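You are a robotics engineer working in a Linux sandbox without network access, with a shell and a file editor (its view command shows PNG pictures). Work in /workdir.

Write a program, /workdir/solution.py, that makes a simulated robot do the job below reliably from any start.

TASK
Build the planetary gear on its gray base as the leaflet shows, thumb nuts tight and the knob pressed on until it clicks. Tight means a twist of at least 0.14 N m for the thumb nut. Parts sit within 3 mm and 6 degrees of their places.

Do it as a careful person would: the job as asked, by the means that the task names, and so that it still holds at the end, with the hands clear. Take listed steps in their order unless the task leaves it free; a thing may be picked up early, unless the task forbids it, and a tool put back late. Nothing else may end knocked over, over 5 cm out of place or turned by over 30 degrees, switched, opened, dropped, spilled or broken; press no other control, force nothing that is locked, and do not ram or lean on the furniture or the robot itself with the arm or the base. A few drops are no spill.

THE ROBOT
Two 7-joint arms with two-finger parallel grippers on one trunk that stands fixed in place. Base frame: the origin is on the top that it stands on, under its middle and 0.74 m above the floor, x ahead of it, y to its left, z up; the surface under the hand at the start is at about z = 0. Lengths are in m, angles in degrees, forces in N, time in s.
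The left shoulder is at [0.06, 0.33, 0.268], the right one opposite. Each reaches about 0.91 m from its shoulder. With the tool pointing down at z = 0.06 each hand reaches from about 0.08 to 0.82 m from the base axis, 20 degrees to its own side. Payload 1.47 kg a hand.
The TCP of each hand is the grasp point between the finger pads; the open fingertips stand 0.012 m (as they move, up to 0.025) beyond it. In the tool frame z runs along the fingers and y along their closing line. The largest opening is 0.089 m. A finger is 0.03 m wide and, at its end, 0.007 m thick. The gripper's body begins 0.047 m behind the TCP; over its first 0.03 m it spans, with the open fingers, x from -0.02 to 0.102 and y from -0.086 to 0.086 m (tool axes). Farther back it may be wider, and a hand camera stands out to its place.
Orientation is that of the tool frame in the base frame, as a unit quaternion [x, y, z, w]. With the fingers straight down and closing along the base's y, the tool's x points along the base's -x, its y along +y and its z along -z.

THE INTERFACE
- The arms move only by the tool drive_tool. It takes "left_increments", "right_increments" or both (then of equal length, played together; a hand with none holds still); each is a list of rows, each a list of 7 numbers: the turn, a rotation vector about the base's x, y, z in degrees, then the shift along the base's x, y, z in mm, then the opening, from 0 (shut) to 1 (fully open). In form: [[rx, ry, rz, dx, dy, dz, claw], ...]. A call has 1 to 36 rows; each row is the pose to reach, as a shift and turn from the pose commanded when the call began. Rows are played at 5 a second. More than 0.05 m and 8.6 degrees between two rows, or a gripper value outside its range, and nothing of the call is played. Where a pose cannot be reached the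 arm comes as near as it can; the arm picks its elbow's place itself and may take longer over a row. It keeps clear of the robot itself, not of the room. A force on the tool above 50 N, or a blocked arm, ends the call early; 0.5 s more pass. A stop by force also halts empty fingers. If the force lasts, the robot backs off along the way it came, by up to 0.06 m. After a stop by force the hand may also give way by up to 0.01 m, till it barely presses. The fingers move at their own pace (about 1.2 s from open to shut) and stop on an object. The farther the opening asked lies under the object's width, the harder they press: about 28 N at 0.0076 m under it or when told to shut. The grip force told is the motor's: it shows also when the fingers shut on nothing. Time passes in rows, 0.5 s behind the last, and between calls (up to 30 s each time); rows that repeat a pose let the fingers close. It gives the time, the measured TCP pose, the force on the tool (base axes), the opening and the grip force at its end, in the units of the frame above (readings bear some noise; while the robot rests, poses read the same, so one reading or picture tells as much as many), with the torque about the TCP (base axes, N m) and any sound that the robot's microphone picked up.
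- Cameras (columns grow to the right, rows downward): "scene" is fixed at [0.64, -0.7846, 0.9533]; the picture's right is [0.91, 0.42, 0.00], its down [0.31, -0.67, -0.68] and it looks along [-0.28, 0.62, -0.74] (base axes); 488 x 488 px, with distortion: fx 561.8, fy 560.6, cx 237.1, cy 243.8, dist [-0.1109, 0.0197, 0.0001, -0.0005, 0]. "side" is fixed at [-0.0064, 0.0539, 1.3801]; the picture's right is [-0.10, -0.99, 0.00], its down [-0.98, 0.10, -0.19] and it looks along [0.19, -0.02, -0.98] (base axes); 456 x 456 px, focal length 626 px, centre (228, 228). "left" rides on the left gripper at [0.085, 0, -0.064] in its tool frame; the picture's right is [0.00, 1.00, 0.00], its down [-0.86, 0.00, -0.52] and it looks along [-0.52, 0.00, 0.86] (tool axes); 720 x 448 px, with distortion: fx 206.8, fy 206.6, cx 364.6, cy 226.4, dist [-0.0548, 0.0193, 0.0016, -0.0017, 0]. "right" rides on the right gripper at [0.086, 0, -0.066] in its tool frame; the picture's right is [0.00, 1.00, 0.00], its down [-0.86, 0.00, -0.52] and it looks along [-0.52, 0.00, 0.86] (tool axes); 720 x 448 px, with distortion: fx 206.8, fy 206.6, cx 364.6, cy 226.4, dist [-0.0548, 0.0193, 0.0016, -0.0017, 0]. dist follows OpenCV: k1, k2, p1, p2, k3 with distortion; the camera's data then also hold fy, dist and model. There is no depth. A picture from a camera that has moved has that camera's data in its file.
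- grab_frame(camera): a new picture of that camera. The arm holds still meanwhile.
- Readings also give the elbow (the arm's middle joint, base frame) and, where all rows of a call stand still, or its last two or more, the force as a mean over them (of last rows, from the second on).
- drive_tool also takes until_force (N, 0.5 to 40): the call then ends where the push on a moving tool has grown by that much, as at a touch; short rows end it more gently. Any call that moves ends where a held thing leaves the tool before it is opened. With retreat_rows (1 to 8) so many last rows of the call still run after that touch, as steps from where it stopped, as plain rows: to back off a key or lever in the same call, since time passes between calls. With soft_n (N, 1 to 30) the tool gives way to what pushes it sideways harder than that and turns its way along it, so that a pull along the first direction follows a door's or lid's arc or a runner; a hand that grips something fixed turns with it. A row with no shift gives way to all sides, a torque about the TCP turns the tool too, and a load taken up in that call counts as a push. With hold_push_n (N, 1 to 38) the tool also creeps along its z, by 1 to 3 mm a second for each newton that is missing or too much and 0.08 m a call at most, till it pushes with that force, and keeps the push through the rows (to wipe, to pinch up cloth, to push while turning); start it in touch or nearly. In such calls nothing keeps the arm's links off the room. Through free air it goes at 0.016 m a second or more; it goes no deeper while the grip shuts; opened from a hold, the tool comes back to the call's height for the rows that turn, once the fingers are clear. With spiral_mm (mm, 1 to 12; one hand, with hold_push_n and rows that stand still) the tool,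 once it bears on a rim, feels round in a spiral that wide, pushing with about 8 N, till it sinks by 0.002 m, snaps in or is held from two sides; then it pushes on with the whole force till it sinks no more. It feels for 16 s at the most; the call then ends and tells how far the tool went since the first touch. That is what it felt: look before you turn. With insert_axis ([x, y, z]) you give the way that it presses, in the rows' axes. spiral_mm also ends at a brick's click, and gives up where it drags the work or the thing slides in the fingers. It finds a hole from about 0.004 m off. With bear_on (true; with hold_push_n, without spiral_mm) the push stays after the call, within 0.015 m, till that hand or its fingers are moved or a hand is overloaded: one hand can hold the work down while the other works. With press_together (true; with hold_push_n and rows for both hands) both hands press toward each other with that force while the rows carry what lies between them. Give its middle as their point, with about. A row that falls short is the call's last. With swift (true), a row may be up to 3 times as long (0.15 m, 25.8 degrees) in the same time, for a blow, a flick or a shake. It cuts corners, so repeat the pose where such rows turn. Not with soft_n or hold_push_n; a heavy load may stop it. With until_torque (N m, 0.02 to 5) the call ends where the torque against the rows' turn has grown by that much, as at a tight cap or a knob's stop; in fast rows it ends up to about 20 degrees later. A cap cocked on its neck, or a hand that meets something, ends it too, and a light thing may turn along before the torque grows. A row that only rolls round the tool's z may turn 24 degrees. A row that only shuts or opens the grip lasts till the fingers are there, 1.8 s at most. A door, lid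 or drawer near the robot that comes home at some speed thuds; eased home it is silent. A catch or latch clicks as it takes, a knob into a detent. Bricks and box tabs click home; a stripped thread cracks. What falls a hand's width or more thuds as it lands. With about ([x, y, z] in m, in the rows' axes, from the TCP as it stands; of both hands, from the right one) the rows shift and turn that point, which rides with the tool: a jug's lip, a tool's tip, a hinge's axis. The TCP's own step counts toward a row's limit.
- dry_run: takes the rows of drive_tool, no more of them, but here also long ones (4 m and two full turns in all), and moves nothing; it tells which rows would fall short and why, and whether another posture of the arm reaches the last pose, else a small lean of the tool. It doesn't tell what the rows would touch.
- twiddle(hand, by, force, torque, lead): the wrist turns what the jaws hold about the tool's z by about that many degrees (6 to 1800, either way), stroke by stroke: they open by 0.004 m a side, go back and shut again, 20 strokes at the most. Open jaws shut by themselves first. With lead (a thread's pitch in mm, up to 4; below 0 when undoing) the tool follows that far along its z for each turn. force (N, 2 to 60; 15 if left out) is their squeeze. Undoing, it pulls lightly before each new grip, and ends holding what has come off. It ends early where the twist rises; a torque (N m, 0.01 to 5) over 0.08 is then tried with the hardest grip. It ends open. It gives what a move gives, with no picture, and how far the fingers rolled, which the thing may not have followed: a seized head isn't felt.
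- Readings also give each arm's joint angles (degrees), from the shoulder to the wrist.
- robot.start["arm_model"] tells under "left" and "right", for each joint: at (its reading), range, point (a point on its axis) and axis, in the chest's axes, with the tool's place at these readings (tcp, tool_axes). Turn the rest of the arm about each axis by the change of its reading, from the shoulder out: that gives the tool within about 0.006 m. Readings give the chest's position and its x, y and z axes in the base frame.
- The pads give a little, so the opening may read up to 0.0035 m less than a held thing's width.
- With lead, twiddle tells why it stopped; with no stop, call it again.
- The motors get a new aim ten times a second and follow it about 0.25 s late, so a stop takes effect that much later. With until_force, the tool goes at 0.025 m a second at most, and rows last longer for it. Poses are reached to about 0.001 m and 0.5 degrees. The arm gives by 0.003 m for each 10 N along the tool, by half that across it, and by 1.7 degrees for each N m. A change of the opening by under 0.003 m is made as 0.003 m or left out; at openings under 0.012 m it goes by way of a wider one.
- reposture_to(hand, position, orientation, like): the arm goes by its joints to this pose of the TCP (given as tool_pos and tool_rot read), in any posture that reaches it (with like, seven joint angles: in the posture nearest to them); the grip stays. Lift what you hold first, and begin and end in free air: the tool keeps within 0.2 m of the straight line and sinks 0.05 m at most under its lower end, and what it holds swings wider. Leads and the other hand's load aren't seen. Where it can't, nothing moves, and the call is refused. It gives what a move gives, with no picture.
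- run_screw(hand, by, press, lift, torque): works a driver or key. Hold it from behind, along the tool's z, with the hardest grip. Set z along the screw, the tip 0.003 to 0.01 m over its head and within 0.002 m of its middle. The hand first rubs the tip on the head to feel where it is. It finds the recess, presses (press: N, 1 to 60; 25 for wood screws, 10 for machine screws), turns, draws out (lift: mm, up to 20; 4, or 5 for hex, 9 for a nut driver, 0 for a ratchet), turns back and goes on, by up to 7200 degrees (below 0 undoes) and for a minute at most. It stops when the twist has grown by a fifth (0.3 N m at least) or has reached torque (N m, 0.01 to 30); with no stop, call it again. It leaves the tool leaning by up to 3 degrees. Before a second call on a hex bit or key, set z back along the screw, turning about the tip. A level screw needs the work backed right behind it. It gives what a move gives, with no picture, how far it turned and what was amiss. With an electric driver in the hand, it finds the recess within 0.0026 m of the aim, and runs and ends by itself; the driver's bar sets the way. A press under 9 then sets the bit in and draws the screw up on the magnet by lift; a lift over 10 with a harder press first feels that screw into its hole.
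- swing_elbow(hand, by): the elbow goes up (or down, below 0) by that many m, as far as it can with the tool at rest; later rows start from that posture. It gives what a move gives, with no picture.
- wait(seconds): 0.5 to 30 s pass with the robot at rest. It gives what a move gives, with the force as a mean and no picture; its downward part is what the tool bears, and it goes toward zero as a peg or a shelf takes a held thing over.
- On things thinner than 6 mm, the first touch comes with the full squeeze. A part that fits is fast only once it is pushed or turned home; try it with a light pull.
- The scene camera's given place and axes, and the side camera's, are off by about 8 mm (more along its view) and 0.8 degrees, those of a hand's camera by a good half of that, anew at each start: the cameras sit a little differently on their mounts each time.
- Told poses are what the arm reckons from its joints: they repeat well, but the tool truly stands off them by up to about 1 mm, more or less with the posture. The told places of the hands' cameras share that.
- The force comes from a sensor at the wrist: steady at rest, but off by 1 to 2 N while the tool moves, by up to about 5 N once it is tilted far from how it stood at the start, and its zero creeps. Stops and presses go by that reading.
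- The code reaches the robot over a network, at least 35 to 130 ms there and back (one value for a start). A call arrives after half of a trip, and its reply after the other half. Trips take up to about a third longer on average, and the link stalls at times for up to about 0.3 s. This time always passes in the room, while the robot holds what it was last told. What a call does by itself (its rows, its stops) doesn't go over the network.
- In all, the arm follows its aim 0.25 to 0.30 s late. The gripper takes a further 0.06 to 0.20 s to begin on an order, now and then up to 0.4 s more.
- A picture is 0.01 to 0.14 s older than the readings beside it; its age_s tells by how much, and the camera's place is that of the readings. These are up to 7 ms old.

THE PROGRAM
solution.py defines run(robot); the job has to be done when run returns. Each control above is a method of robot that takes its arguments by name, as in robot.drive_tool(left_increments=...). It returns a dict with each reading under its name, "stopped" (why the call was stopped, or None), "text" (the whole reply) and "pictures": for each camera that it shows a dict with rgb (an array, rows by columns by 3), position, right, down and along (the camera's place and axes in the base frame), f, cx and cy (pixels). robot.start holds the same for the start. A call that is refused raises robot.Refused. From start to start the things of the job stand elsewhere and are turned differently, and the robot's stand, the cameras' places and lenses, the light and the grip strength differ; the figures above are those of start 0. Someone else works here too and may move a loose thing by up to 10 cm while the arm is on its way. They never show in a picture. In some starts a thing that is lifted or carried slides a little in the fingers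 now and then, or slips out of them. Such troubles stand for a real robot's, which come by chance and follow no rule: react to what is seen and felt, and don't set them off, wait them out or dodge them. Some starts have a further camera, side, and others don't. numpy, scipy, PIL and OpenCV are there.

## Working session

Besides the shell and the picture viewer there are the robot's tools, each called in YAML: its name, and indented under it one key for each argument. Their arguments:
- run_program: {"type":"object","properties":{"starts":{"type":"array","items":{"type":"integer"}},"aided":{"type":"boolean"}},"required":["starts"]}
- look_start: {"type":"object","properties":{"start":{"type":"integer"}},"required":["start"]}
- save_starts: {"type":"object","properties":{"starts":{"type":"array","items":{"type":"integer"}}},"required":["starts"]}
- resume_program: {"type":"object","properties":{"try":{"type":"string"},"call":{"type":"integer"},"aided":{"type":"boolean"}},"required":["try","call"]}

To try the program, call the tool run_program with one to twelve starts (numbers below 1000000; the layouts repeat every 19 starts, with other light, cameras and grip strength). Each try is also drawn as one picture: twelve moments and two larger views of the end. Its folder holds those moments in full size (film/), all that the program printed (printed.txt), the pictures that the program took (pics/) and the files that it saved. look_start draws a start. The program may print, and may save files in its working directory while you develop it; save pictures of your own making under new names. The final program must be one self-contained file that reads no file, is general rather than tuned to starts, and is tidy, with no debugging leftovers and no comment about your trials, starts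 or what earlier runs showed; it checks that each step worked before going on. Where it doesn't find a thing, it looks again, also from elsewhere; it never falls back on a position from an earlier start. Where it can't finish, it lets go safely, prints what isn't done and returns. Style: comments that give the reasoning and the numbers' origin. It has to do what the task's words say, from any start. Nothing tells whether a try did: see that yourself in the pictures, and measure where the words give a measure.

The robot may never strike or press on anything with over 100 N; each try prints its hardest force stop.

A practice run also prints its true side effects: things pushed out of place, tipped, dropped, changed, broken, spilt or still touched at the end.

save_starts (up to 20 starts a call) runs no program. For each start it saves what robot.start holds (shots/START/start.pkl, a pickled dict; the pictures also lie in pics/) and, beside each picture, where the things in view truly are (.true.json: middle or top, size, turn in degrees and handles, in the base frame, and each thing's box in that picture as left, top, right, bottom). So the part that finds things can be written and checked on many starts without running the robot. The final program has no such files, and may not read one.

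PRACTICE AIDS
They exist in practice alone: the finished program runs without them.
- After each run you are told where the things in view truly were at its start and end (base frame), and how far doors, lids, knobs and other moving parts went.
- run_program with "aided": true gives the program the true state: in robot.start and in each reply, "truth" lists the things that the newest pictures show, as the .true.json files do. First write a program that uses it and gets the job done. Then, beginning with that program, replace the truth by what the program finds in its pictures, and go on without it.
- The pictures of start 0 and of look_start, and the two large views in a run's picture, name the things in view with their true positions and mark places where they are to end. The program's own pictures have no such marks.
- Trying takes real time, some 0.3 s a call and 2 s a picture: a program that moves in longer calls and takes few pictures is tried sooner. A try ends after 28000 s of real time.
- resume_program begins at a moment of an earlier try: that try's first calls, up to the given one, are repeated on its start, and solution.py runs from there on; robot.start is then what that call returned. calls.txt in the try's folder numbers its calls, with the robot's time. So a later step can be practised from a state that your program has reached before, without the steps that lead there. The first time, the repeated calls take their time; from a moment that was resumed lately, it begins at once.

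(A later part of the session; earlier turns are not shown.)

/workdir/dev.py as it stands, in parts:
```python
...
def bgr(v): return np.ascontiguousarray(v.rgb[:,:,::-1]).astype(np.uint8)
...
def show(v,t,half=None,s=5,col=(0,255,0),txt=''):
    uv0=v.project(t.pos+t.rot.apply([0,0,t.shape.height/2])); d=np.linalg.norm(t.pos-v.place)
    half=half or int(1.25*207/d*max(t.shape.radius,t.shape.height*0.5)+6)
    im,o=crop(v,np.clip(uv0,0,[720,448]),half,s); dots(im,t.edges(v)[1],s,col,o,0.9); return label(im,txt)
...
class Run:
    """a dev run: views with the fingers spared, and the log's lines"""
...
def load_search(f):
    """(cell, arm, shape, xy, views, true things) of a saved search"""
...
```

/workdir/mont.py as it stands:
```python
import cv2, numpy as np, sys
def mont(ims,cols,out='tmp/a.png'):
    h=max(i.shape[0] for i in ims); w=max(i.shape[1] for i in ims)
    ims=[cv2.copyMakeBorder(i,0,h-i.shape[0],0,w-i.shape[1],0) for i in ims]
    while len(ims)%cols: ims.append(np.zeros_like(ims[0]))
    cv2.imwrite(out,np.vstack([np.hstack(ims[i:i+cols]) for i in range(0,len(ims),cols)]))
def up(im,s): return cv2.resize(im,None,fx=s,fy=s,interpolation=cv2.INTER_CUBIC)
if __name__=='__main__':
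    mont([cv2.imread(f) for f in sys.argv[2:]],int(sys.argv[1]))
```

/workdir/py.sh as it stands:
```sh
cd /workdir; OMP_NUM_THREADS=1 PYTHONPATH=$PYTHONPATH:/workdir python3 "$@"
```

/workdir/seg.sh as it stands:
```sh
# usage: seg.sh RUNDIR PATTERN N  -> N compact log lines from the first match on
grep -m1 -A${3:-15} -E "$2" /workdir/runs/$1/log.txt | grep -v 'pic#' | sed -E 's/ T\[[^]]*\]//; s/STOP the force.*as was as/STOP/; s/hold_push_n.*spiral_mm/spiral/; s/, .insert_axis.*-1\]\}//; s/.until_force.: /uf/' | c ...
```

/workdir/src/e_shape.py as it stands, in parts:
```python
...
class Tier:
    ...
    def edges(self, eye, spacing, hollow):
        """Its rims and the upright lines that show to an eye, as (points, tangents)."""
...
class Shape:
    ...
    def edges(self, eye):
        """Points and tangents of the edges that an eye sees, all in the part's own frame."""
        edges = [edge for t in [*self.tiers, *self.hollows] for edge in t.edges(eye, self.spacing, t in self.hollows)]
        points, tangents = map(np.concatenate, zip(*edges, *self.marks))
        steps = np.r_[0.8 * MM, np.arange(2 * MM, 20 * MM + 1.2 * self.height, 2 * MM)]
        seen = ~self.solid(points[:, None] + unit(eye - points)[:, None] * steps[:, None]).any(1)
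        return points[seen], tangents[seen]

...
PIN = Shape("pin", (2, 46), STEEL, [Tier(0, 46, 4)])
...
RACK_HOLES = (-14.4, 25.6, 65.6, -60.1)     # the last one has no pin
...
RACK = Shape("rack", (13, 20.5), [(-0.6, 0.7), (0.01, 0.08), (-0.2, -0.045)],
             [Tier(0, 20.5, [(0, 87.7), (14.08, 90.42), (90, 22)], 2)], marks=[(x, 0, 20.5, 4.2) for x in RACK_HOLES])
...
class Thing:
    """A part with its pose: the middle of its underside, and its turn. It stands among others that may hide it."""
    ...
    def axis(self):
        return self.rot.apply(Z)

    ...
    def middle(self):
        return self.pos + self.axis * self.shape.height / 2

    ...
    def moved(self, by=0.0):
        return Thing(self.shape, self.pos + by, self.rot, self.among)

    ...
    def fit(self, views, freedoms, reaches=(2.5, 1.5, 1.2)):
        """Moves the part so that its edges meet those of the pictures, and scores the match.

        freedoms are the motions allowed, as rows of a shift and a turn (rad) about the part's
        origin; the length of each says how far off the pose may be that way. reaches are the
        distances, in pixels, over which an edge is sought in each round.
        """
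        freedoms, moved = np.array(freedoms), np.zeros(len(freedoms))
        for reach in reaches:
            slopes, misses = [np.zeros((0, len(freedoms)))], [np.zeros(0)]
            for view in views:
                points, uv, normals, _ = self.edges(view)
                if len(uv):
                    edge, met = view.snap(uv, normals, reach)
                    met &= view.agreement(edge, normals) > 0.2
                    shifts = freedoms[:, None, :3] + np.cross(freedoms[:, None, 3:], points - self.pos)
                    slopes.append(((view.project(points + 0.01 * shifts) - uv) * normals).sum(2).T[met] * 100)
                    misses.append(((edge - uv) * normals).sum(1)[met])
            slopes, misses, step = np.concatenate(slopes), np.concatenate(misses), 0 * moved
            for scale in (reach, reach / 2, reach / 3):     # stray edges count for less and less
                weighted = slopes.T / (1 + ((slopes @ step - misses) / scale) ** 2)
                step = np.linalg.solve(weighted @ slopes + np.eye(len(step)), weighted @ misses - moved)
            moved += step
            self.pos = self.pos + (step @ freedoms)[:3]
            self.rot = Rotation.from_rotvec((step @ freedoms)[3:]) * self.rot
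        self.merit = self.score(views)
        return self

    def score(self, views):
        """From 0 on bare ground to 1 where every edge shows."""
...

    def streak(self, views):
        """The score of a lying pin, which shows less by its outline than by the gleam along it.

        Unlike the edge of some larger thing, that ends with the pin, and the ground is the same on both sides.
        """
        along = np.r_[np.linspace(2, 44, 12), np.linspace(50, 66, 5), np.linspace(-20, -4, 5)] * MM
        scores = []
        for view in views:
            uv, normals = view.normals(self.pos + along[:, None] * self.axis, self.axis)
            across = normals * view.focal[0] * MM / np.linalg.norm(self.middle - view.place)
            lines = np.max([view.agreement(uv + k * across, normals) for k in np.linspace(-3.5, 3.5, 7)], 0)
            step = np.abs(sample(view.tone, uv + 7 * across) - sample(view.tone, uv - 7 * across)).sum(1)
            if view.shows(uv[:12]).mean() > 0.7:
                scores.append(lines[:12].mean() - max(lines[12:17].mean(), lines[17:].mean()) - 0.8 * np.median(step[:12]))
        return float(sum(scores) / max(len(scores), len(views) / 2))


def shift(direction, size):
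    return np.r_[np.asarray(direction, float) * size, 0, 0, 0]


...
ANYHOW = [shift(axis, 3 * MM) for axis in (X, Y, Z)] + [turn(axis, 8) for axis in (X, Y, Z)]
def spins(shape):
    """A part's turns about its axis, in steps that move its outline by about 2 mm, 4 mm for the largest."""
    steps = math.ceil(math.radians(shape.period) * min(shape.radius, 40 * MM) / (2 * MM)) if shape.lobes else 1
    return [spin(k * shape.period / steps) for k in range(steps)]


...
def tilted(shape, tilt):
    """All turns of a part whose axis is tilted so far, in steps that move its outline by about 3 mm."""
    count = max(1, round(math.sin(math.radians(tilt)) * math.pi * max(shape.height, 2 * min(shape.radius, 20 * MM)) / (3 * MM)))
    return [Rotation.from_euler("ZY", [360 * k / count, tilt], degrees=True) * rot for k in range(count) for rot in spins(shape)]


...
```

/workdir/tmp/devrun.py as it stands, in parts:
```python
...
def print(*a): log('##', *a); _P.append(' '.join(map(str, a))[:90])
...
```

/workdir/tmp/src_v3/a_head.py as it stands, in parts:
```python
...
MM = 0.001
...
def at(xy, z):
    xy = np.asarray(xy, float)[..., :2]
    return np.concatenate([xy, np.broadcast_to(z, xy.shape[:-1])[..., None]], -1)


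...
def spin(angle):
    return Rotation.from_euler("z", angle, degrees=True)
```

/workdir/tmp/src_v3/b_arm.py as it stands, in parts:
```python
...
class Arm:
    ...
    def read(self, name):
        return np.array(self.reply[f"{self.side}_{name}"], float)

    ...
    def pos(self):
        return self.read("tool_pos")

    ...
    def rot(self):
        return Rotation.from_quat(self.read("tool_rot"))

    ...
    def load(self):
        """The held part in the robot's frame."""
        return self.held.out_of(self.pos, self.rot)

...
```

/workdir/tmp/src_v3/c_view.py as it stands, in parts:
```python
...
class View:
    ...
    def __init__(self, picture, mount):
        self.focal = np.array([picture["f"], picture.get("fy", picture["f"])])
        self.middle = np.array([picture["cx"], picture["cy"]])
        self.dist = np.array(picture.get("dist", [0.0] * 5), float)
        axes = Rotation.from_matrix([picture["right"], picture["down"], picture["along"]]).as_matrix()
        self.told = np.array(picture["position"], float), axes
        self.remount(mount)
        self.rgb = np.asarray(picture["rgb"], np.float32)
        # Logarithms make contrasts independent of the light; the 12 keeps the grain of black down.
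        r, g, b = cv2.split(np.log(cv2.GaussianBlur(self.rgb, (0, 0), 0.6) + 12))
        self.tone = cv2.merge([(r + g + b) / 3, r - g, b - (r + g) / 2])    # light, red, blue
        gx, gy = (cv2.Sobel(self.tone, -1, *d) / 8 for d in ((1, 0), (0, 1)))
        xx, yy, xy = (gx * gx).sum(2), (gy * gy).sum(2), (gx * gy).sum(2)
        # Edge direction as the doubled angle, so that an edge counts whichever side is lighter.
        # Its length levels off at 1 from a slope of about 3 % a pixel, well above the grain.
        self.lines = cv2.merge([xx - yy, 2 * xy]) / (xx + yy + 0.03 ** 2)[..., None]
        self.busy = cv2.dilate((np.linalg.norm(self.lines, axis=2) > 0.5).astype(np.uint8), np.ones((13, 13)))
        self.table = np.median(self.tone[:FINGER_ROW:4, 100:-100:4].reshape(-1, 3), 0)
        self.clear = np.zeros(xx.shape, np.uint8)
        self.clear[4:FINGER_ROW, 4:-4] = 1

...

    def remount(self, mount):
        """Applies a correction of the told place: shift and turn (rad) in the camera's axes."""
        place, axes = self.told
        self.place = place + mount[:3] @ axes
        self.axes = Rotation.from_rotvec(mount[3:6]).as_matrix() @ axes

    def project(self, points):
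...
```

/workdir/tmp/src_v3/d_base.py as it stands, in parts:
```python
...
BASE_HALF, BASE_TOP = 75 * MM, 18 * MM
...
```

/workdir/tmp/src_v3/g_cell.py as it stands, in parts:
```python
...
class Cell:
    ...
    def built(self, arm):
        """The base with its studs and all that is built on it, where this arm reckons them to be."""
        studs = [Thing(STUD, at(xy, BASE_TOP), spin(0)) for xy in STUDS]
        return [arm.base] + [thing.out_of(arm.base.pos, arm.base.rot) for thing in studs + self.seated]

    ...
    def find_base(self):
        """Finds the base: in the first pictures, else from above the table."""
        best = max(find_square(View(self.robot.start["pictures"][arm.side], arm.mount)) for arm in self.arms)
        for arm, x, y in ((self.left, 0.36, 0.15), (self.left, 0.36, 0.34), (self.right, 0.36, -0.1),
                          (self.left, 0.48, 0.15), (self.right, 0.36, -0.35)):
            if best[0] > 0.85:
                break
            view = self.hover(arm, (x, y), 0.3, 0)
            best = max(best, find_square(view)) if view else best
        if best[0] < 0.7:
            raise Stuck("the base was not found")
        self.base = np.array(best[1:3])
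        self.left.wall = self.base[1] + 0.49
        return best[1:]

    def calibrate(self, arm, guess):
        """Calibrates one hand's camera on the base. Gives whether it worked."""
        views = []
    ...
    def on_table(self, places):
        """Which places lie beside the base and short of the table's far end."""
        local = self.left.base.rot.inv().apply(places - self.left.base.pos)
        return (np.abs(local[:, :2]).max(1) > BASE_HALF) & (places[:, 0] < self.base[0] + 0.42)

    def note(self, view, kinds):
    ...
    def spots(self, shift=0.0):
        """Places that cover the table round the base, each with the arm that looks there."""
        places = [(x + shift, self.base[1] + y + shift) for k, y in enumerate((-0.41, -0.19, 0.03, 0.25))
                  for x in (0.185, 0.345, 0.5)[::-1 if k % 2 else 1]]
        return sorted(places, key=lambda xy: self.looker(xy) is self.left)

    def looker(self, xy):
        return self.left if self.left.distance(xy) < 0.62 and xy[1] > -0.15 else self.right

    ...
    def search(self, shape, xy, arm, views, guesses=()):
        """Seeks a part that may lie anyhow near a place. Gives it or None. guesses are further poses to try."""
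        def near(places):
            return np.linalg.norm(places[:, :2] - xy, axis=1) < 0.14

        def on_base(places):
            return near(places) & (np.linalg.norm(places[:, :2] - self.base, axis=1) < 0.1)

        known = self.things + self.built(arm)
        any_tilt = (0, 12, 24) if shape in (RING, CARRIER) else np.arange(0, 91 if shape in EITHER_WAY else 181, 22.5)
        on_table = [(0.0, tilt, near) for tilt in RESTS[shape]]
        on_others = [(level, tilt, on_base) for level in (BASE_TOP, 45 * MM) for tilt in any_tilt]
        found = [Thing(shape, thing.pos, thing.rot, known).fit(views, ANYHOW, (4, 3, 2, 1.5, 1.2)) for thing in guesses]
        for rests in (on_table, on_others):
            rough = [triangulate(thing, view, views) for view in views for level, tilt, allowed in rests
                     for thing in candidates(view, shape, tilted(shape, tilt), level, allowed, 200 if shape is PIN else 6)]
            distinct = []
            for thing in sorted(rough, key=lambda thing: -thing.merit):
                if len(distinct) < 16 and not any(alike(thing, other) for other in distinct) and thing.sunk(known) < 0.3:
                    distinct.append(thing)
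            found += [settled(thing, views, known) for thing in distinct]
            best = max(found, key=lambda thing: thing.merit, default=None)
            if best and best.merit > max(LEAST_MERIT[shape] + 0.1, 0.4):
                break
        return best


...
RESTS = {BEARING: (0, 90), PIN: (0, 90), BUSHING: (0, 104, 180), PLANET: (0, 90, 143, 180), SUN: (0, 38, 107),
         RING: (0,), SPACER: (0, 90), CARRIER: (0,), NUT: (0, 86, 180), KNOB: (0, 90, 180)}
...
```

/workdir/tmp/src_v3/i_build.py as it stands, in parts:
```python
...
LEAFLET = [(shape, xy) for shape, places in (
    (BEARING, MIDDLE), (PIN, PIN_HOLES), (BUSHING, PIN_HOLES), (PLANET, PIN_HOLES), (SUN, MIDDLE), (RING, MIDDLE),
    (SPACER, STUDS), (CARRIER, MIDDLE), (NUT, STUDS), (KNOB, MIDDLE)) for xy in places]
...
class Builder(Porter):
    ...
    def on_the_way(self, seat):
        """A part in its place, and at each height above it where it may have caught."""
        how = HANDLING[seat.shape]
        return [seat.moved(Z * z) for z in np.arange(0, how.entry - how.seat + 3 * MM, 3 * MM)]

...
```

View /workdir/tmp/a.png

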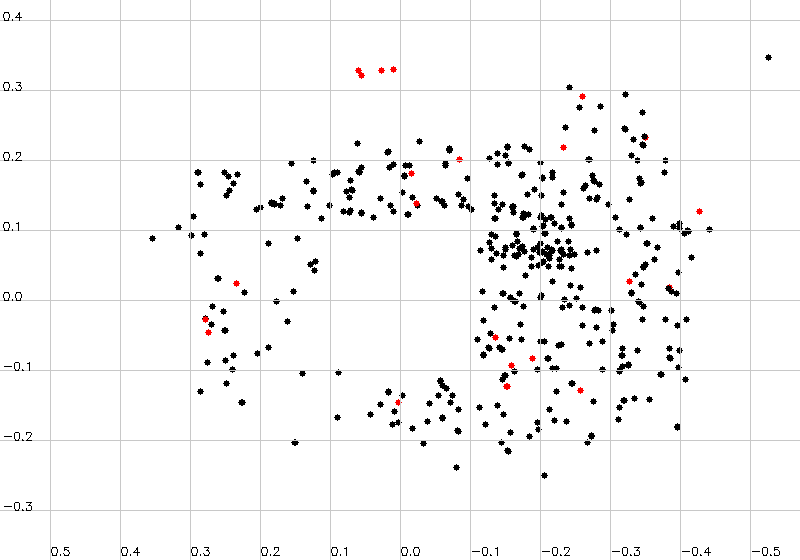

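```bash
cd /workdir && python3 - <<'EOF'
p='src/c_view.py'; s=open(p).read()
s=s.replace("""        self.busy = cv2.dilate((np.linalg.norm(self.lines, axis=2) > 0.5).astype(np.uint8), np.ones((13, 13)))
""","""        self.sharp = np.uint8(np.linalg.norm(self.lines, axis=2) > 0.5)
        self.busy = cv2.dilate(self.sharp, np.ones((13, 13)))
""")
s=s.replace('''    def remount(self, mount):
''','''    def discount(self, things):
        """Leaves only those edges as sharp, and only their surroundings as busy, that none of these things accounts for."""
        drawn = np.zeros_like(self.clear)
        for thing in things:
            u, v = np.round(thing.edges(self)[1]).astype(int).T
            drawn[v, u] = 1
        self.open = (self.clear > 0) & (cv2.dilate(drawn, np.ones((7, 7))) == 0)
        self.sharp *= cv2.erode(self.clear, np.ones((5, 5))) * self.open
        self.busy = np.uint8(cv2.blur(np.float32(self.sharp), (13, 13)) > 0.05)

    def remount(self, mount):
''')
open(p,'w').write(s)

p='src/e_shape.py'; s=open(p).read()
s=s.replace('''    def streak(self, views):
''','''    def stands_out(self, views):
        """How much denser unexplained edges lie within its outline than round it; about 0.5 for a lone part."""
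        scores = []
        for view in views:
            inside = np.zeros_like(view.clear)
            for tier in self.shape.tiers:
                points = self.pos + self.rot.apply(np.r_[at(tier.corners, tier.low), at(tier.corners, tier.high)])
                cv2.fillConvexPoly(inside, cv2.convexHull(np.round(view.project(points)).astype(np.int32)), 1)
            inside, rim, around = (cv2.dilate(inside, np.ones((size, size))) > 0 for size in (3, 7, 25))
            if (inside & view.open).sum() > 30:
                scores.append(view.sharp[inside & view.open].mean() - 2 * view.sharp[around & ~rim].mean())
        return float(sum(scores) / max(len(scores), len(views) / 2))

    def streak(self, views):
''')
s=s.replace('''    return [Rotation.from_euler("ZY", [360 * k / count, tilt], degrees=True) * rot for k in range(count) for rot in spins(shape)]''',
'''    turns = spins(shape) if tilt < 30 or tilt > 150 else [spin(shape.period / 2)]    # on its side it rests on two teeth
    return [Rotation.from_euler("ZY", [360 * k / count, tilt], degrees=True) * rot for k in range(count) for rot in turns]''')
open(p,'w').write(s)

p='src/g_cell.py'; s=open(p).read()
s=s.replace('''        """Which places lie beside the base and short of the table's far end."""
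        local = self.left.base.rot.inv().apply(places - self.left.base.pos)
        return (np.abs(local[:, :2]).max(1) > BASE_HALF) & (places[:, 0] < self.base[0] + 0.42)
''','''        """Which places lie beside the base, short of the table's far end and not on a leaflet's pictures."""
        local = self.left.base.rot.inv().apply(places - self.left.base.pos)
        ahead, left = (places[:, :2] - self.base).T
        end = np.where((np.abs(left) < 0.2) | (left < -0.5), 0.255, 0.42)
        return (np.abs(local[:, :2]).max(1) > BASE_HALF) & (ahead < end)
''')
s=s.replace('''        return sorted(places, key=lambda xy: self.looker(xy) is self.left)
''','''        places.insert(3, (0.63, self.base[1] - 0.35 + shift))     # between the leaflets the table goes on
        return sorted(places, key=lambda xy: self.looker(xy) is self.left)
''')
s=s.replace('''        def on_base(places):
''','''        def beside(places):
            return near(places) & self.on_table(places)

        def on_base(places):
''')
s=s.replace("on_table = [(0.0, tilt, near) for tilt in RESTS[shape]]","on_table = [(0.0, tilt, beside) for tilt in RESTS[shape]]")
s=s.replace('''        found = [Thing(shape, thing.pos, thing.rot, known).fit(views, ANYHOW, (4, 3, 2, 1.5, 1.2)) for thing in guesses]
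''','''        for view in views:
            view.discount(known)
        found = [Thing(shape, thing.pos, thing.rot, known).fit(views, ANYHOW, (4, 3, 2, 1.5, 1.2)) for thing in guesses]
''')
s=s.replace('''        return best


# Below''','''        self.found = found
        return best


# Below''')
open(p,'w').write(s)
EOF
cat > tmp/t34.py <<'EOF'
import os,sys; os.chdir('/workdir'); sys.path.insert(0,'.')
from dev import *
from multiprocessing import Pool
def job(f):
    c,arm,sh,xy,V,T=load_search(f); t0=time.process_time()
    shape,sxy=LEAFLET[len(c.seated)]
    seat=c.seat(arm,shape,sxy); near=np.linalg.norm(xy-seat.pos[:2])<0.14
    c.things=[t for t in c.things if not (t.shape is sh and not t.stands and t.pos[2]<0.0055 or t.shape is PIN and abs(t.axis[2])<0.9)]
    r=c.search(sh,xy,arm,V,c.on_the_way(seat) if near else ())
    dt=time.process_time()-t0
    known=c.things+c.built(arm)
    T=[t for t in T if not any(k.shape is sh and np.linalg.norm(k.middle-t['centre'])<0.008 for k in known)]
    rows=[]
    for x in c.found:
        t=min(T,key=lambda t:np.linalg.norm(t['centre']-x.middle),default=None)
        rows.append((x.merit,x.stands_out(V),x.tilt,np.linalg.norm(t['centre']-x.middle)*1000 if t else -1,*(x.middle*1000)))
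    near=[(t['centre'][2]*1000,t['tilt']) for t in T if np.hypot(*(np.array(t['centre'][:2])-xy))<0.15]
    return f,sh.name,dt,near,np.array(rows)
cv2.setNumThreads(1)
fs=sorted(glob.glob('runs/0[3-9]*_*/search*.pkl'))
fs=[f for f in fs if re.search(sys.argv[1],f)]
with Pool(2) as p: L=p.map(job,fs,1)
pickle.dump(L,open(sys.argv[2] if len(sys.argv)>2 else 'tmp/t34.pkl','wb'))
for f,n,dt,near,rows in L[:30]:
    rows=rows[np.argsort(-rows[:,0])][:4] if len(rows) else []
    print(f[5:8]+f[14:16],f[-7:-4],n[:4],'%3.0fs'%dt,' '.join('z%.0f t%.0f'%x for x in near),'|',' | '.join('m%.2f s%.2f t%.0f e%.0f'%tuple(r[:4]) for r in rows))
EOF
time sh py.sh tmp/t34.py 'start78/search(101|117|137|141|146|170|174|234|238|302|121|125|129|133)'
```

```text
03678 101 sun   36s z13 t106 | m0.35 s0.48 t107 e1 | m0.24 s0.47 t107 e1 | m0.14 s0.01 t87 e44 | m0.14 s0.02 t86 e24
03678 117 sun   58s z13 t106 | m0.35 s0.70 t107 e0 | m0.28 s0.68 t107 e5 | m0.28 s0.68 t107 e2 | m0.25 s0.67 t107 e5
03678 121 sun    8s  | m0.16 s0.10 t107 e452 | m0.16 s0.12 t107 e452 | m0.14 s-0.08 t107 e446 | m0.13 s-0.31 t107 e446
03678 125 sun    7s  | m0.19 s0.03 t107 e365 | m0.19 s-0.24 t107 e373 | m0.19 s0.08 t107 e366 | m0.18 s-0.25 t107 e373
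03678 129 sun    9s  | m0.18 s0.07 t107 e367 | m0.15 s-0.16 t107 e372 | m0.13 s-0.34 t107 e362 | m0.13 s-0.08 t107 e400
03678 133 sun    9s  | m0.21 s-0.06 t107 e277 | m0.19 s-0.12 t107 e276 | m0.18 s-0.16 t107 e275 | m0.17 s-0.11 t107 e274
03678 137 sun   19s z13 t106 | m0.33 s0.53 t107 e1 | m0.32 s0.52 t107 e1 | m0.22 s0.50 t107 e4 | m0.18 s0.29 t107 e7
03678 141 sun    9s z13 t106 | m0.40 s0.60 t107 e2 | m0.13 s-0.05 t107 e32 | m0.12 s0.12 t38 e20 | m0.12 s0.46 t38 e20
03678 146 sun    8s z12 t106 | m0.25 s0.61 t107 e3 | m0.24 s0.58 t107 e2 | m0.21 s0.02 t107 e111 | m0.21 s0.37 t107 e11
03678 170 sun    9s z12 t106 | m0.37 s0.60 t107 e2 | m0.18 s0.52 t107 e6 | m0.18 s0.09 t107 e116 | m0.16 s-0.04 t107 e108
03678 174 sun   11s z12 t106 | m0.30 s0.64 t107 e2 | m0.22 s0.49 t107 e5 | m0.17 s0.33 t38 e21 | m0.17 s0.08 t107 e111
03678 234 sun    9s z12 t106 | m0.20 s-0.04 t107 e116 | m0.19 s0.08 t107 e116 | m0.18 s0.56 t107 e4 | m0.18 s-0.33 t107 e112
03678 238 sun    9s z12 t106 | m0.27 s0.65 t107 e2 | m0.27 s0.40 t107 e6 | m0.21 s0.47 t107 e3 | m0.15 s-0.16 t107 e126
03678 302 sun   10s z12 t106 | m0.27 s0.51 t107 e4 | m0.18 s0.26 t107 e9 | m0.18 s0.09 t107 e123 | m0.14 s-0.35 t107 e117
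real	1m49.823s
user	3m33.998s
sys	0m0.346s
```

```bash
cd /workdir && ls runs/03*/search*.pkl | wc -l; time sh py.sh tmp/t34.py '03[0-5]_|036_start(62|64|66|70|71|79)|036_start63/search(0|1|20|21)|036_start78/search(0|1[0-7]|23|30)' tmp/all.pkl > /dev/null
```

```text
186
real	6m13.378s
user	12m13.525s
sys	0m1.016s
```

```bash
cd /workdir && cat > tmp/t35.py <<'EOF'
import pickle,numpy as np,sys
L=pickle.load(open(sys.argv[1] if len(sys.argv)>1 else '/workdir/tmp/all.pkl','rb')); out=[]
for f,n,dt,near,rows in L:
    o='%s %s %s %2.0fs %s|'%(f[6:8]+f[14:16],f[-7:-4],n[:4],dt,' '.join('z%.0f t%.0f'%x for x in near[:1]))
    if len(rows):
        a=rows[rows[:,0].argmax()]; b=rows[(rows[:,0]+0.35*np.clip(rows[:,1],-0.3,0.6)).argmax()]
        for r in ([a] if a is b or (a==b).all() else [a,b]): o+=' %.2f/%.2f t%.0f z%.0f e%.0f;'%(r[0],r[1],r[2],r[6],r[3])
    out.append(o)
print('\n'.join(o for o in out if '3678' not in o[:4] or 'sun' not in o))
EOF
python3 tmp/t35.py
```

```text
3247 048 pin  5s z23 t0| 0.50/0.16 t0 z23 e2;
3247 141 sun  41s | 0.17/0.50 t2 z42 e414;
3247 145 sun   7s | 0.17/0.04 t107 z13 e117;
3247 150 sun   8s | 0.15/-0.34 t107 z13 e209; 0.12/0.10 t0 z32 e151;
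3247 155 sun   8s | 0.16/-0.06 t107 z13 e115; 0.15/-0.01 t107 z13 e120;
3247 160 sun   9s | 0.16/-0.05 t107 z13 e115; 0.15/0.01 t107 z13 e116;
3247 165 sun   9s | 0.16/-0.18 t107 z13 e191; 0.14/0.08 t0 z32 e127;
3250 090 ring  1s z9 t0| 0.53/0.32 t0 z9 e2;
3250 120 spac 13s z31 t0| 0.46/0.69 t1 z32 e2;
3347 052 bush  2s z10 t0| 0.61/0.78 t0 z10 e2;
3347 062 bush  7s z26 t104| 0.35/0.79 t104 z26 e2;
3351 042 pin 19s z4 t90| 0.25/0.02 t90 z4 e36; 0.19/0.57 t90 z4 e4;
3351 063 pin 19s z4 t90| 0.30/0.76 t90 z4 e3;
3351 069 pin  4s z4 t90| 0.66/0.64 t90 z4 e2;
3351 085 pin 15s | 0.20/0.04 t1 z43 e219; 0.15/0.27 t3 z37 e192;
3351 101 pin 14s | 0.20/0.26 t0 z40 e194;
3351 117 pin 14s | 0.19/-0.04 t2 z43 e199; 0.18/0.25 t2 z41 e193;
3352 034 bear  2s z6 t0| 0.67/0.87 t0 z6 e2;
3352 040 bear  1s z6 t180| 0.62/0.78 t0 z5 e2;
3352 067 pin  2s z29 t0| 0.52/0.64 t3 z28 e2;
3352 073 bush  2s z28 t0| 0.53/0.80 t6 z29 e1;
3352 092 plan  7s z10 t0| 0.47/0.73 t0 z10 e1;
3352 102 plan  4s z32 t0| 0.54/0.61 t1 z31 e2;
3352 120 spac  9s z65 t17| 0.43/0.60 t19 z65 e1;
3352 136 spac  9s z31 t0| 0.44/0.75 t2 z32 e2;
3352 154 thum  2s | 0.14/0.00 t12 z60 e-1;
3352 159 thum  2s | 0.64/0.84 t180 z11 e-1;
3352 164 thum  2s | 0.43/0.73 t88 z10 e-1;
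3353 060 bush  7s z8 t104| 0.39/0.74 t103 z8 e3;
3353 076 bush  7s z8 t104| 0.41/0.68 t104 z8 e3;
3353 092 bush  7s z8 t104| 0.42/0.68 t104 z8 e3;
3353 108 bush  7s z8 t104| 0.42/0.69 t104 z8 e3;
3353 124 bush  7s z8 t104| 0.41/0.68 t103 z8 e3;
3454 035 bear  1s z6 t0| 0.67/0.78 t0 z6 e2;
3455 064 bush  4s z10 t0| 0.61/0.85 t0 z10 e2;
3457 034 bear  2s z6 t0| 0.57/0.72 t0 z6 e2;
3458 055 pin  4s z29 t0| 0.33/0.53 t2 z41 e12;
3458 060 pin  3s z29 t0| 0.27/0.02 t90 z4 e180;
3458 071 pin  4s z29 t0| 0.35/0.53 t1 z40 e11;
3458 091 pin  4s z29 t0| 0.30/0.50 t2 z41 e12;
3458 171 spac  9s z31 t0| 0.46/0.77 t1 z33 e2;
3459 038 bear  1s z19 t16| 0.61/0.72 t12 z18 e3;
3459 043 bear  1s z19 t18| 0.52/0.69 t4 z19 e1;
3460 038 bear  1s z20 t19| 0.48/0.63 t3 z18 e2;
3460 121 spac 10s z31 t0| 0.40/0.69 t1 z32 e2;
3461 065 bush  2s z10 t0| 0.52/0.75 t0 z10 e2;
3461 079 plan  4s z10 t0| 0.55/0.62 t0 z10 e2;
3663 060 bush  3s z10 t0| 0.53/0.83 t0 z10 e1;
3663 136 thum  2s | 0.65/0.69 t0 z11 e-1;
3663 173 knob  2s | 0.15/-0.28 t90 z15 e-1;
3663 177 knob 13s | 0.19/0.18 t75 z49 e-1;
3663 181 knob  3s | 0.22/-0.21 t90 z15 e-1; 0.17/-0.08 t90 z15 e-1;
3663 185 knob  3s | 0.28/-0.03 t90 z15 e-1;
3663 189 knob  2s | 0.20/-0.22 t90 z15 e-1; 0.18/0.23 t91 z15 e-1;
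3663 193 knob  2s | 0.17/-0.25 t90 z15 e-1; 0.15/-0.08 t94 z34 e-1;
3663 197 knob  5s | 0.15/0.09 t64 z46 e-1;
3663 201 knob  2s | -0.00/0.08 t115 z54 e-1;
3663 205 knob  8s | 0.17/0.08 t70 z33 e-1; 0.15/0.27 t88 z47 e-1;
3663 209 knob 13s | 0.21/0.37 t14 z74 e-1; 0.19/0.51 t5 z82 e-1;
3663 214 knob 10s | 0.22/0.05 t65 z51 e-1; 0.15/0.34 t71 z30 e-1;
3664 058 bush  2s z8 t104| 0.43/0.83 t104 z8 e1;
3664 063 bush  1s z10 t0| 0.55/0.69 t0 z10 e0;
3664 112 spac 11s z31 t0| 0.44/0.69 t2 z33 e2;
3666 076 bush  1s z10 t0| 0.62/0.88 t0 z10 e2;
3666 115 spac  1s z13 t0| 0.72/0.75 t0 z13 e2;
3666 135 carr 23s z21 t18| 0.21/0.33 t9 z16 e5; 0.18/0.72 t2 z50 e119;
3666 153 carr  6s z21 t18| 0.56/0.24 t17 z21 e4;
3670 115 spac 11s z31 t0| 0.46/0.67 t0 z32 e2;
3671 109 bush  3s z10 t0| 0.47/0.89 t0 z10 e2;
3671 173 thum  3s | 0.61/0.70 t180 z11 e-1;
3671 178 thum  3s | 0.37/0.73 t86 z10 e-1;
3671 193 thum  3s | 0.39/0.29 t86 z10 e-1;
3671 198 thum  3s | 0.38/0.33 t86 z10 e-1;
3671 203 thum  3s | 0.37/0.40 t86 z10 e-1; 0.37/0.40 t86 z10 e-1;
3671 208 thum  3s | 0.39/0.70 t86 z10 e-1;
3679 093 sun   5s z27 t38| 0.42/0.62 t38 z28 e1;
3679 123 spac  9s z31 t0| 0.52/0.76 t3 z33 e3;
```

```bash
cd /workdir && grep -E '^#(S|#)' runs/034_start58/log.txt | cut -c1-140 | head -14; cat > tmp/t36.py <<'EOF'
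import os,sys; os.chdir('/workdir'); sys.path.insert(0,'.')
from dev import *
ims=[]
for f in ['runs/034_start58/search055.pkl','runs/032_start47/search048.pkl']:
    c,arm,sh,xy,V,T=load_search(f)
    rack=c.known(RACK); print([(t['centre'],t['tilt']) for t in T])
    known=c.things+c.built(arm)
    for v in V: v.discount(known)
    for x in RACK_HOLES:
        th=Thing(PIN,rack.pos+rack.rot.apply([x*MM,0,6*MM]),rack.rot,[rack]); 
        f0=th.moved().fit(V,[shift(X,MM),shift(Y,MM),shift(Z,MM)]); f1=th.moved().fit(V,ANYHOW,(4,3,2,1.5,1.2))
        print(x,th.middle.round(3),'%.2f %.2f %.2f s%.2f'%(th.score(V),f0.merit,f1.merit,f0.stands_out(V)),((f1.middle-th.middle)*1000).round(1))
    th=Thing(PIN,rack.pos+rack.rot.apply([25.6*MM,0,6*MM]),rack.rot,[rack])
    for v in V: ims.append(show(v,th,half=60,s=3))
cv2.imwrite('tmp/a.png',np.vstack([np.hstack(ims[:4]),np.hstack(ims[4:8])]))
EOF
sh py.sh tmp/t36.py
```

```text
## The pin: things no longer stand where they were seen.
## The pin: it is no longer where it was seen.
#S pin pic 55 at [437 -81] 4 views 3s [564.9 -76.8 9.2] tilt 89 m0.46 TRUE [-121.9 38.8 19.8] yaw 0 tilt 0
## The pin: the fingers didn't close on it.
#S pin pic 60 at [565 -100] 4 views 3s [587.2 -29.0 10.2] tilt 91 m0.52 TRUE [-144.2 -9.0 18.8] yaw 0 tilt 0
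## The pin: no hand can get at it.
## The pin: it is no longer where it was seen.
#S pin pic 71 at [438 -81] 4 views 3s [340.9 -1.2 16.6] tilt 90 m0.41 TRUE [8.1 81.2 12.4] yaw 0 tilt 0
## The pin: no hand can get at it.
## The pin: things no longer stand where they were seen.
## The pin: things no longer stand where they were seen.
## The pin: it is no longer where it was seen.
#S pin pic 91 at [438 -82] 4 views 3s [433.6 -120.5 29.6] tilt 2 m0.45 TRUE [0.4 1.5 -0.6] yaw 0 tilt 0
## The sun gear: things no longer stand where they were seen.
[([0.443, -0.038, 0.029], 0), ([0.349, 0.08, 0.029], 0), ([0.434, -0.118, 0.029], 0)]
-14.4 [ 0.433 -0.12   0.029] 0.31 0.47 0.47 s0.61 [ 0.9  0.9 -0.7]
25.6 [ 0.437 -0.08   0.029] 0.07 0.12 0.13 s-0.04 [0.7 0.3 1.6]
65.6 [ 0.441 -0.041  0.029] 0.22 0.38 0.39 s0.00 [ 0.6  1.  -1.5]
-60.1 [ 0.428 -0.166  0.029] 0.05 0.14 0.16 s-0.05 [ 0.9  1.  -0.2]
[([0.432, 0.243, 0.029], 0), ([0.432, 0.204, 0.029], 0), ([0.381, -0.141, 0.023], 0)]
-14.4 [0.432 0.163 0.029] 0.02 0.03 0.13 s-0.01 [ 0.4 -1.5  0.1]
25.6 [0.432 0.203 0.029] 0.05 0.48 0.49 s0.00 [-1.3 -0.3 -0. ]
65.6 [0.431 0.243 0.029] 0.00 0.00 0.00 s0.00 [0. 0. 0.]
-60.1 [0.432 0.117 0.029] 0.02 0.04 0.09 s-0.05 [ 0.8  2.1 -3.9]
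```

```bash
cd /workdir && grep -n -B14 -m1 'no hand can get' runs/036_start78/log.txt | cut -c1-190 | sed -E 's/ F\[.*//' ; echo; grep -n -B8 -m1 'no hand can get' runs/036_start79/log.txt | cut -c1-190| sed -E 's/ F\[.*//'; grep -E '^#(F thumb|#)' runs/036_start79/log.txt | cut -c1-120;  grep -E '^#(F plan|B start)' runs/036_start78/log.txt | cut -c1-120
```

```text
281-   dry left hand would fall short: row 1 (row 1: the arm would meet the robot's body; short by 0.064 m and 0.0 degrees; no clear posture reaches the last pose from here)
282- 228 repo l 410 [270.3 620.4 380.2] y29.1
283-   REFUSED reposture_to it found no way there; nothing moved right [134.1 252.9 140.0]
284-   REFUSED reposture_to it found no way there; nothing moved right [138.2 255.9 140.0]
285- 229 repo l 415 [128.8 252.3 140.3] y-98.1
286-   dry left hand would fall short: row 1 (row 1: the arm would meet the robot's body; short by 0.066 m and 0.0 degrees; no clear posture reaches the last pose from here)
287- 230 repo l 417 [279.8 83.1 140.2] y-98.1
288- 231 repo l 421 [299.9 103.5 140.1] y156.8
289- 232 repo l 423 [133.0 261.0 140.0] y156.8
290-   dry left hand would fall short: row 1 (row 1: the arm would meet the robot's body; short by 0.068 m and 0.0 degrees; no clear posture reaches the last pose from here)
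291- 233 repo l 425 [136.7 256.9 140.3] y141.7
292-   dry left hand would fall short: row 1 (row 1: the arm would meet the robot's body; short by 0.061 m and 0.0 degrees; no clear posture reaches the last pose from here; it does with the
293- 234 repo l 429 [269.8 620.4 380.5] y29.0
294-   REFUSED reposture_to it found no way there; nothing moved right [140.3 260.6 140.0]
295:## The planet gear: no hand can get at it.

550-   REFUSED reposture_to it found no way there; nothing moved right [183.9 195.4 140.0]
551-   REFUSED reposture_to it found no way there; nothing moved right [183.9 195.4 140.0]
552-   REFUSED reposture_to it found no way there; nothing moved right [183.9 195.4 140.0]
553-   REFUSED reposture_to it found no way there; nothing moved right [183.9 195.4 140.0]
554-   REFUSED reposture_to it found no way there; nothing moved right [183.9 195.4 140.0]
555-   REFUSED reposture_to it found no way there; nothing moved right [183.9 195.4 140.0]
556-   REFUSED reposture_to it found no way there; nothing moved right [183.9 195.4 140.0]
557-   REFUSED reposture_to it found no way there; nothing moved right [183.9 195.4 140.0]
558:## The thumb nut: no hand can get at it.
## The sun gear: things no longer stand where they were seen.
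## The spacer: it doesn't seem to sit in its place.
#F thumb nut thu[184 195]66 thu[456 119]69 thu[527 196]63
## The thumb nut: no hand can get at it.
#F thumb nut thu[456 119]69 thu[527 196]63
#F thumb nut thu[526 195]71
#F thumb nut thu[184 195]58
## The thumb nut: no hand can get at it.
#F thumb nut thu[184 195]62
#F thumb nut thu[480 461]0
## The planetary gear is built.
#B start [313.9 280.4 0.0] 0.35
#F planet gear pla[484 4]58 pla[362 -67]55 pla[130 262]54
#F planet gear pla[362 -67]55 pla[130 262]54
#F planet gear pla[130 262]54
#F planet gear pla[130 262]55
#F planet gear pla[129 261]56
#F planet gear pla[260 -60]0
```

```bash
cd /workdir && awk '/^#F thumb nut thu\[184 195\]62/{f=1} f{print; n++} n>34{exit}' runs/036_start79/log.txt | grep -v pic# | sed -E 's/ T\[[^]]*\]//; s/ F\[[^]]*\]//' | cut -c1-150; grep -A22 -m1 '^#F thumb nut thu\[184 195\]66' runs/036_start79/log.txt | cut -c1-150 | uniq -c; grep '^#B start' runs/036_start79/log.txt; python3 -c "
import pickle;s=pickle.load(open('/workdir/shots/3/start.pkl','rb'));print(s['chest position'],s['arm_model']['left']['point'][:2],s['arm_model']['right']['point'][:2])"
```

```text
#F thumb nut thu[184 195]62
 555 repo l 1334 [270.5 518.9 380.3] y17.0 g38.9   
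   REFUSED reposture_to it found no way there; nothing moved right [184.1 195.5 140.0]
   REFUSED reposture_to it found no way there; nothing moved right [184.1 195.5 140.0]
   REFUSED reposture_to it found no way there; nothing moved right [184.1 195.5 140.0]
 556 repo l 1339 [180.8 198.6 139.8] y135.0 g38.9   
   dry every row is in reach
 558 driv l 1343 [181.5 198.2 64.8] y135.1 g34.9 {'until_force': 5}  
 560 driv l 1345 [180.3 198.6 41.7] y134.7 g34.9 {'until_force': 4}  
 561 driv l 1347 [180.3 198.6 41.8] y134.7 g20.9   
 562 driv l 1349 [180.6 198.2 61.9] y134.7 g20.9 {'until_force': 9}  
 563 driv l 1350 [180.0 198.6 159.6] y134.7 g20.9   
 564 repo l 1353 [475.7 456.2 159.8] y-149.8 g20.9   
 565 driv l 1356 [476.3 459.4 72.1] y-150.1 g20.9   
 566 driv l 1360 [475.8 458.3 41.3] y-150.1 g20.9 {'until_force': 2} STOP the force on the tool changed by as much as was as 
 567 driv l 1362 [475.8 458.3 41.2] y-150.1 g27.7   
 568 driv l 1363 [476.0 457.7 86.6] y-150.1 g27.7   
#F thumb nut thu[480 461]0
 569 driv l 1364 [475.5 458.0 140.6] y-150.1 g27.7   
 570 repo l 1366 [480.1 460.5 140.4] y-164.8 g27.7   
   dry every row is in reach
 572 driv l 1370 [479.8 459.5 62.1] y-164.7 g34.6 {'until_force': 5}  
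 574 driv l 1372 [480.0 458.6 39.2] y-165.2 g34.6 {'until_force': 4}  
 575 driv l 1374 [480.0 458.6 39.3] y-165.2 g20.9   
 576 driv l 1376 [479.0 458.5 59.0] y-165.2 g20.9 {'until_force': 9}  
 577 driv l 1378 [479.5 458.6 160.5] y-165.2 g20.9   
 578 repo l 1380 [334.3 145.9 160.1] y150.0 g20.9   
 579 driv l 1381 [334.6 145.5 125.8] y150.1 g20.9   
#H thum pic 176 [-0.3 -0.6 -0.9] m0.55 [-0.3 -0.6 -0.9] m0.55 took [0.0 0.0 0.0] 
#B 1.0 m0.50 True
      1 #F thumb nut thu[184 195]66 thu[456 119]69 thu[527 196]63
      1  441 driv l 844 [314.7 178.8 140.2] y164.8 F[0.0 1.0 -0.2] T[-0.16 0.01 0.02] g31.7   
      1  442 repo l 847 [269.3 519.0 380.3] y16.9 F[-0.4 1.3 -0.3] T[-0.22 -0.05 0.01] g31.7   
     12    REFUSED reposture_to it found no way there; nothing moved right [183.9 195.4 140.0]
      1 ## The thumb nut: no hand can get at it.
      1 #F thumb nut thu[456 119]69 thu[527 196]63
      1  443 repo l 853 [456.2 118.4 140.1] y150.1 F[-0.3 1.2 0.0] T[-0.19 -0.04 0.02] g31.7   
      1    dry every row is in reach
      1  444 pic#132 left
      1  445 driv l 858 [456.2 118.9 62.0] y150.3 F[0.1 1.0 0.1] T[-0.17 0.01 0.01] g34.9 {'until_force': 5}  
      1  446 pic#133 left
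      1  447 driv l 860 [456.1 118.8 39.0] y149.7 F[0.1 0.9 0.3] T[-0.15 0.02 0.01] g34.9 {'until_force': 4}  
#B start [315.4 179.1 0.0] 0.27
[-0.0001, -0.0, 0.268] [[0.06, 0.33, 0.0], [0.06, 0.33, 0.0]] [[0.06, -0.33, 0.0], [0.06, -0.33, 0.0]]
```

```bash
cd /workdir && awk '/^#S thum pic 178/{f=1} f{print; n++} n>75{exit}' runs/036_start71/log.txt | grep -v 'pic#' | grep -vE 'repo .* 1(39|40)\.[0-9]\]|dry every' | sed -E 's/ T\[[^]]*\]//; s/STOP the force.*as was as/STOP/; s/.until_force.: /uf/' | cut -c1-130 | head -40
```

```text
#S thum pic 178 at [211 -140] 4 views 3s [210.8 -139.4 10.4] tilt 86 m0.37 
#F thumb nut thu[200 -139]37 thu[494 173]63 thu[498 467]66
 675 driv l 1095 [228.9 -139.2 62.8] y-0.0 F[0.3 0.3 0.0] g34.8 {uf5}  [('head pan, tilt', [15.6, 64.8])]
 677 driv l 1100 [229.9 -139.0 28.1] y-0.4 F[0.0 0.4 -0.5] g34.8 {uf4}  [('head pan, tilt', [15.6, 64.8])]
 678 driv l 1101 [229.8 -139.1 28.2] y-1.0 F[-0.2 0.4 0.0] g20.8   [('head pan, tilt', [15.6, 64.8])]
 679 driv l 1103 [230.5 -138.6 48.0] y-0.9 F[0.4 0.2 -0.7] g20.8 {uf9}  [('head pan, tilt', [15.6, 64.8])]
 680 driv l 1105 [230.6 -138.8 160.6] y-1.0 F[0.0 0.5 -0.4] g20.8   [('head pan, tilt', [15.6, 64.8])]
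 681 repo l 1109 [207.9 -154.3 160.4] y120.1 F[0.3 0.3 -0.6] g20.4   [('head pan, tilt', [15.6, 64.8])]
 682 driv l 1111 [208.1 -154.3 60.7] y120.1 F[0.2 0.1 -0.7] g20.4   [('head pan, tilt', [15.6, 64.8])]
 683 driv l 1115 [208.5 -154.0 34.1] y120.0 F[0.3 0.4 0.6] g20.4 {uf2} STOP [('head pan, tilt', [15.6, 64.8])]
 684 driv l 1116 [208.5 -154.0 34.0] y120.0 F[0.2 0.0 0.0] g27.6   [('head pan, tilt', [15.6, 64.8])]
 685 driv l 1118 [208.8 -153.9 79.7] y120.1 F[0.2 0.3 -0.4] g27.6   [('head pan, tilt', [15.6, 64.8])]
#F thumb nut thu[200 -140]0 thu[494 173]63 thu[498 467]66
 686 driv l 1119 [208.7 -154.0 140.0] y120.1 F[0.1 0.2 -0.5] g27.6   [('head pan, tilt', [15.6, 64.8])]
 689 driv l 1126 [201.0 -141.2 61.9] y104.8 F[0.0 0.2 -0.5] g34.8 {uf5}  [('head pan, tilt', [15.6, 64.8])]
 691 driv l 1128 [201.0 -140.7 39.5] y105.3 F[0.3 0.2 -0.3] g34.8 {uf4}  [('head pan, tilt', [15.6, 64.8])]
 692 driv l 1129 [201.0 -140.8 39.8] y105.3 F[0.2 0.1 0.3] g20.8   [('head pan, tilt', [15.6, 64.8])]
 693 driv l 1131 [201.3 -141.1 59.3] y105.3 F[-0.1 0.3 -0.7] g20.8 {uf9}  [('head pan, tilt', [15.6, 64.8])]
 694 driv l 1133 [201.2 -140.9 159.9] y105.3 F[0.2 -0.1 -0.7] g20.8   [('head pan, tilt', [15.6, 64.8])]
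 695 repo l 1135 [336.0 212.7 160.0] y150.5 F[-0.1 0.4 -0.4] g20.8   [('head pan, tilt', [15.6, 64.8])]
 696 driv l 1138 [334.1 212.4 126.3] y150.6 F[0.2 0.4 -0.9] g20.8   [('head pan, tilt', [15.6, 64.8])]
#H thum pic 182 [-0.2 -0.3 -0.5] m0.54 [-0.2 -0.3 -0.6] m0.54 took [0.0 0.0 0.0] 
#B 0.8 m0.49 True
 698 driv l 1140 [335.9 213.3 98.5] y150.6 F[0.0 0.2 -0.5] g20.8 {uf4}  [('head pan, tilt', [15.6, 64.8])]
 699 driv l 1141 [334.8 212.8 95.7] y150.6 F[0.1 -0.1 0.1] g20.8 {uf4} STOP [('head pan, tilt', [15.6, 64.8])]
 700 twid l 1204 [333.5 212.9 91.5] y-39.9 F[0.4 0.0 -0.5] g31.6 {'by': 1800.0, 'lead': 1, 'torque': 0.22, 'force': 15}  [('head p
 701 driv l 1204 [333.4 213.1 91.4] y-39.9 F[0.0 0.3 -0.5] g31.6   [('head pan, tilt', [15.6, 64.8])]
 702 twid l 1264 [333.7 213.4 87.8] y-40.0 F[0.4 0.2 0.0] g31.6 {'by': 1214.5305896682125, 'lead': 1, 'torque': 0.22, 'force': 15}
 703 driv l 1265 [333.4 213.3 89.5] y-40.0 F[0.4 0.2 -0.4] g31.6   [('head pan, tilt', [15.6, 64.8])]
 704 twid l 1300 [334.0 212.8 88.3] y103.1 F[0.4 0.2 -0.4] g31.6 {'by': 360.0, 'lead': 1, 'torque': 0.22, 'force': 15} STOP the tw
 705 driv l 1302 [334.0 212.8 88.2] y103.1 F[0.3 0.3 -0.5] g38.8   [('head pan, tilt', [15.6, 64.8])]
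 706 driv l 1303 [333.6 213.4 133.4] y103.1 F[0.4 0.0 -0.9] g38.8   [('head pan, tilt', [15.6, 64.8])]
#C thum pic 183 [-0.1 -0.0 -0.7] m0.53 [-0.1 -0.0 -0.7] m0.53 ok yaw -0 
 708 driv l 1304 [333.5 213.4 139.7] y103.1 F[0.4 0.3 -0.6] g38.8   [('head pan, tilt', [15.6, 64.8])]
#B now [316.6 179.6 0.0] 0.21
#F thumb nut thu[494 173]63 thu[498 467]66
 719 driv l 1325 [493.8 172.7 62.5] y135.1 F[0.1 0.5 -0.7] g34.8 {uf5}  [('head pan, tilt', [15.6, 64.8])]
 721 driv l 1327 [493.3 173.1 38.6] y135.1 F[0.4 0.4 -0.4] g34.8 {uf4}  [('head pan, tilt', [15.6, 64.8])]
 722 driv l 1328 [493.2 173.2 38.4] y135.1 F[-0.1 0.1 -0.4] g20.8   [('head pan, tilt', [15.6, 64.8])]
 723 driv l 1330 [493.0 173.3 58.4] y135.1 F[0.3 0.4 -0.9] g20.8 {uf9}  [('head pan, tilt', [15.6, 64.8])]
```

```bash
cd /workdir && awk '/^#S thum pic 193/{f=1} f{print; n++} n>75{exit}' runs/036_start71/log.txt | grep -v 'pic#' | grep -vE 'repo .* 1(39|40)\.[0-9]\]|dry every' | sed -E "s/ T\[[^]]*\]//; s/STOP the force.*as was as/STOP/; s/.until_force.: /uf/; s/\[\('head.*//" | cut -c1-130 | head -30; cat > tmp/t37.py <<'EOF'
import os,sys; os.chdir('/workdir'); sys.path.insert(0,'.')
from dev import *
r=Run('runs/036_start71')
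ims=[bgr(r.view(n))[:,100:620] for n in (190,191,194,199)]
cv2.imwrite('tmp/a.png',np.vstack([np.hstack(ims[:2]),np.hstack(ims[2:])]))
EOF
sh py.sh tmp/t37.py
```

```text
#S thum pic 193 at [493 174] 4 views 3s [528.9 228.9 10.4] tilt 86 m0.39 
#F thumb nut thu[529 240]39 thu[498 467]66
 734 driv l 1352 [529.3 215.2 72.6] y-89.7 F[0.1 0.4 -0.4] g34.8 {uf5} STOP 
## The thumb nut: the hand met something on its way down.
 735 driv l 1353 [529.2 215.4 72.8] y-89.7 F[0.2 0.3 0.0] g42.0   
 736 driv l 1355 [529.0 215.1 118.5] y-89.7 F[0.4 -0.1 -0.1] g42.0   
 737 driv l 1356 [528.9 215.4 140.0] y-89.7 F[0.4 0.3 -0.8] g42.0   
#F thumb nut thu[529 240]39 thu[498 467]66
 738 repo l 1358 [269.5 519.9 379.5] y16.9 F[0.5 0.4 -0.5] g42.0   
 739 repo r 1359 [303.9 -551.8 379.3] y-17.0 F[0.9 -1.1 -0.1] g88.8   
 742 driv r 1370 [529.3 215.3 65.4] y-89.6 F[-0.6 0.1 1.8] g34.8 {uf5}  
 744 driv r 1372 [528.9 214.9 57.1] y-89.6 F[0.8 -0.3 0.1] g34.8 {uf4} STOP 
## The thumb nut: the fingers didn't get down beside it.
 745 driv r 1374 [528.8 215.2 57.4] y-89.7 F[0.5 -0.3 0.1] g41.6   
 746 driv r 1375 [529.3 215.2 102.7] y-89.7 F[0.2 -0.5 0.1] g41.6   
 747 driv r 1376 [528.5 214.5 140.4] y-89.7 F[0.3 -0.7 0.2] g41.6   
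 749 repo r 1383 [304.3 -552.2 380.4] y-17.4 F[0.7 -0.8 0.0] g41.6   
 750 repo r 1384 [270.1 -519.8 379.8] y-17.1 F[0.8 -1.1 0.0] g41.6   
#S thum pic 198 at [529 229] 4 views 3s [529.0 228.8 10.3] tilt 86 m0.38 
#F thumb nut thu[529 240]38 thu[498 467]66
 760 driv l 1408 [529.3 215.0 64.3] y-89.1 F[0.4 0.0 -0.4] g34.8 {uf5}  
 762 driv l 1410 [529.5 214.8 54.3] y-89.1 F[0.7 0.2 0.0] g34.8 {uf4} STOP 
## The thumb nut: the fingers didn't get down beside it.
 763 driv l 1412 [529.4 214.8 54.3] y-89.1 F[0.0 0.2 -0.4] g42.0   
 764 driv l 1413 [529.2 214.8 100.0] y-89.1 F[0.1 -0.1 -0.7] g42.0   
 765 driv l 1414 [529.3 214.5 140.1] y-89.2 F[0.4 0.3 -0.6] g42.0   
#S thum pic 203 at [529 229] 4 views 3s [529.0 228.8 10.4] tilt 86 m0.37 
#F thumb nut thu[529 240]37 thu[498 467]66
 775 driv l 1443 [519.1 228.4 61.7] y0.6 F[0.3 -0.1 -0.5] g36.8 {uf5}  
 777 driv l 1448 [519.1 229.2 25.7] y-0.9 F[0.8 0.3 -0.2] g36.8 {uf4}  
```

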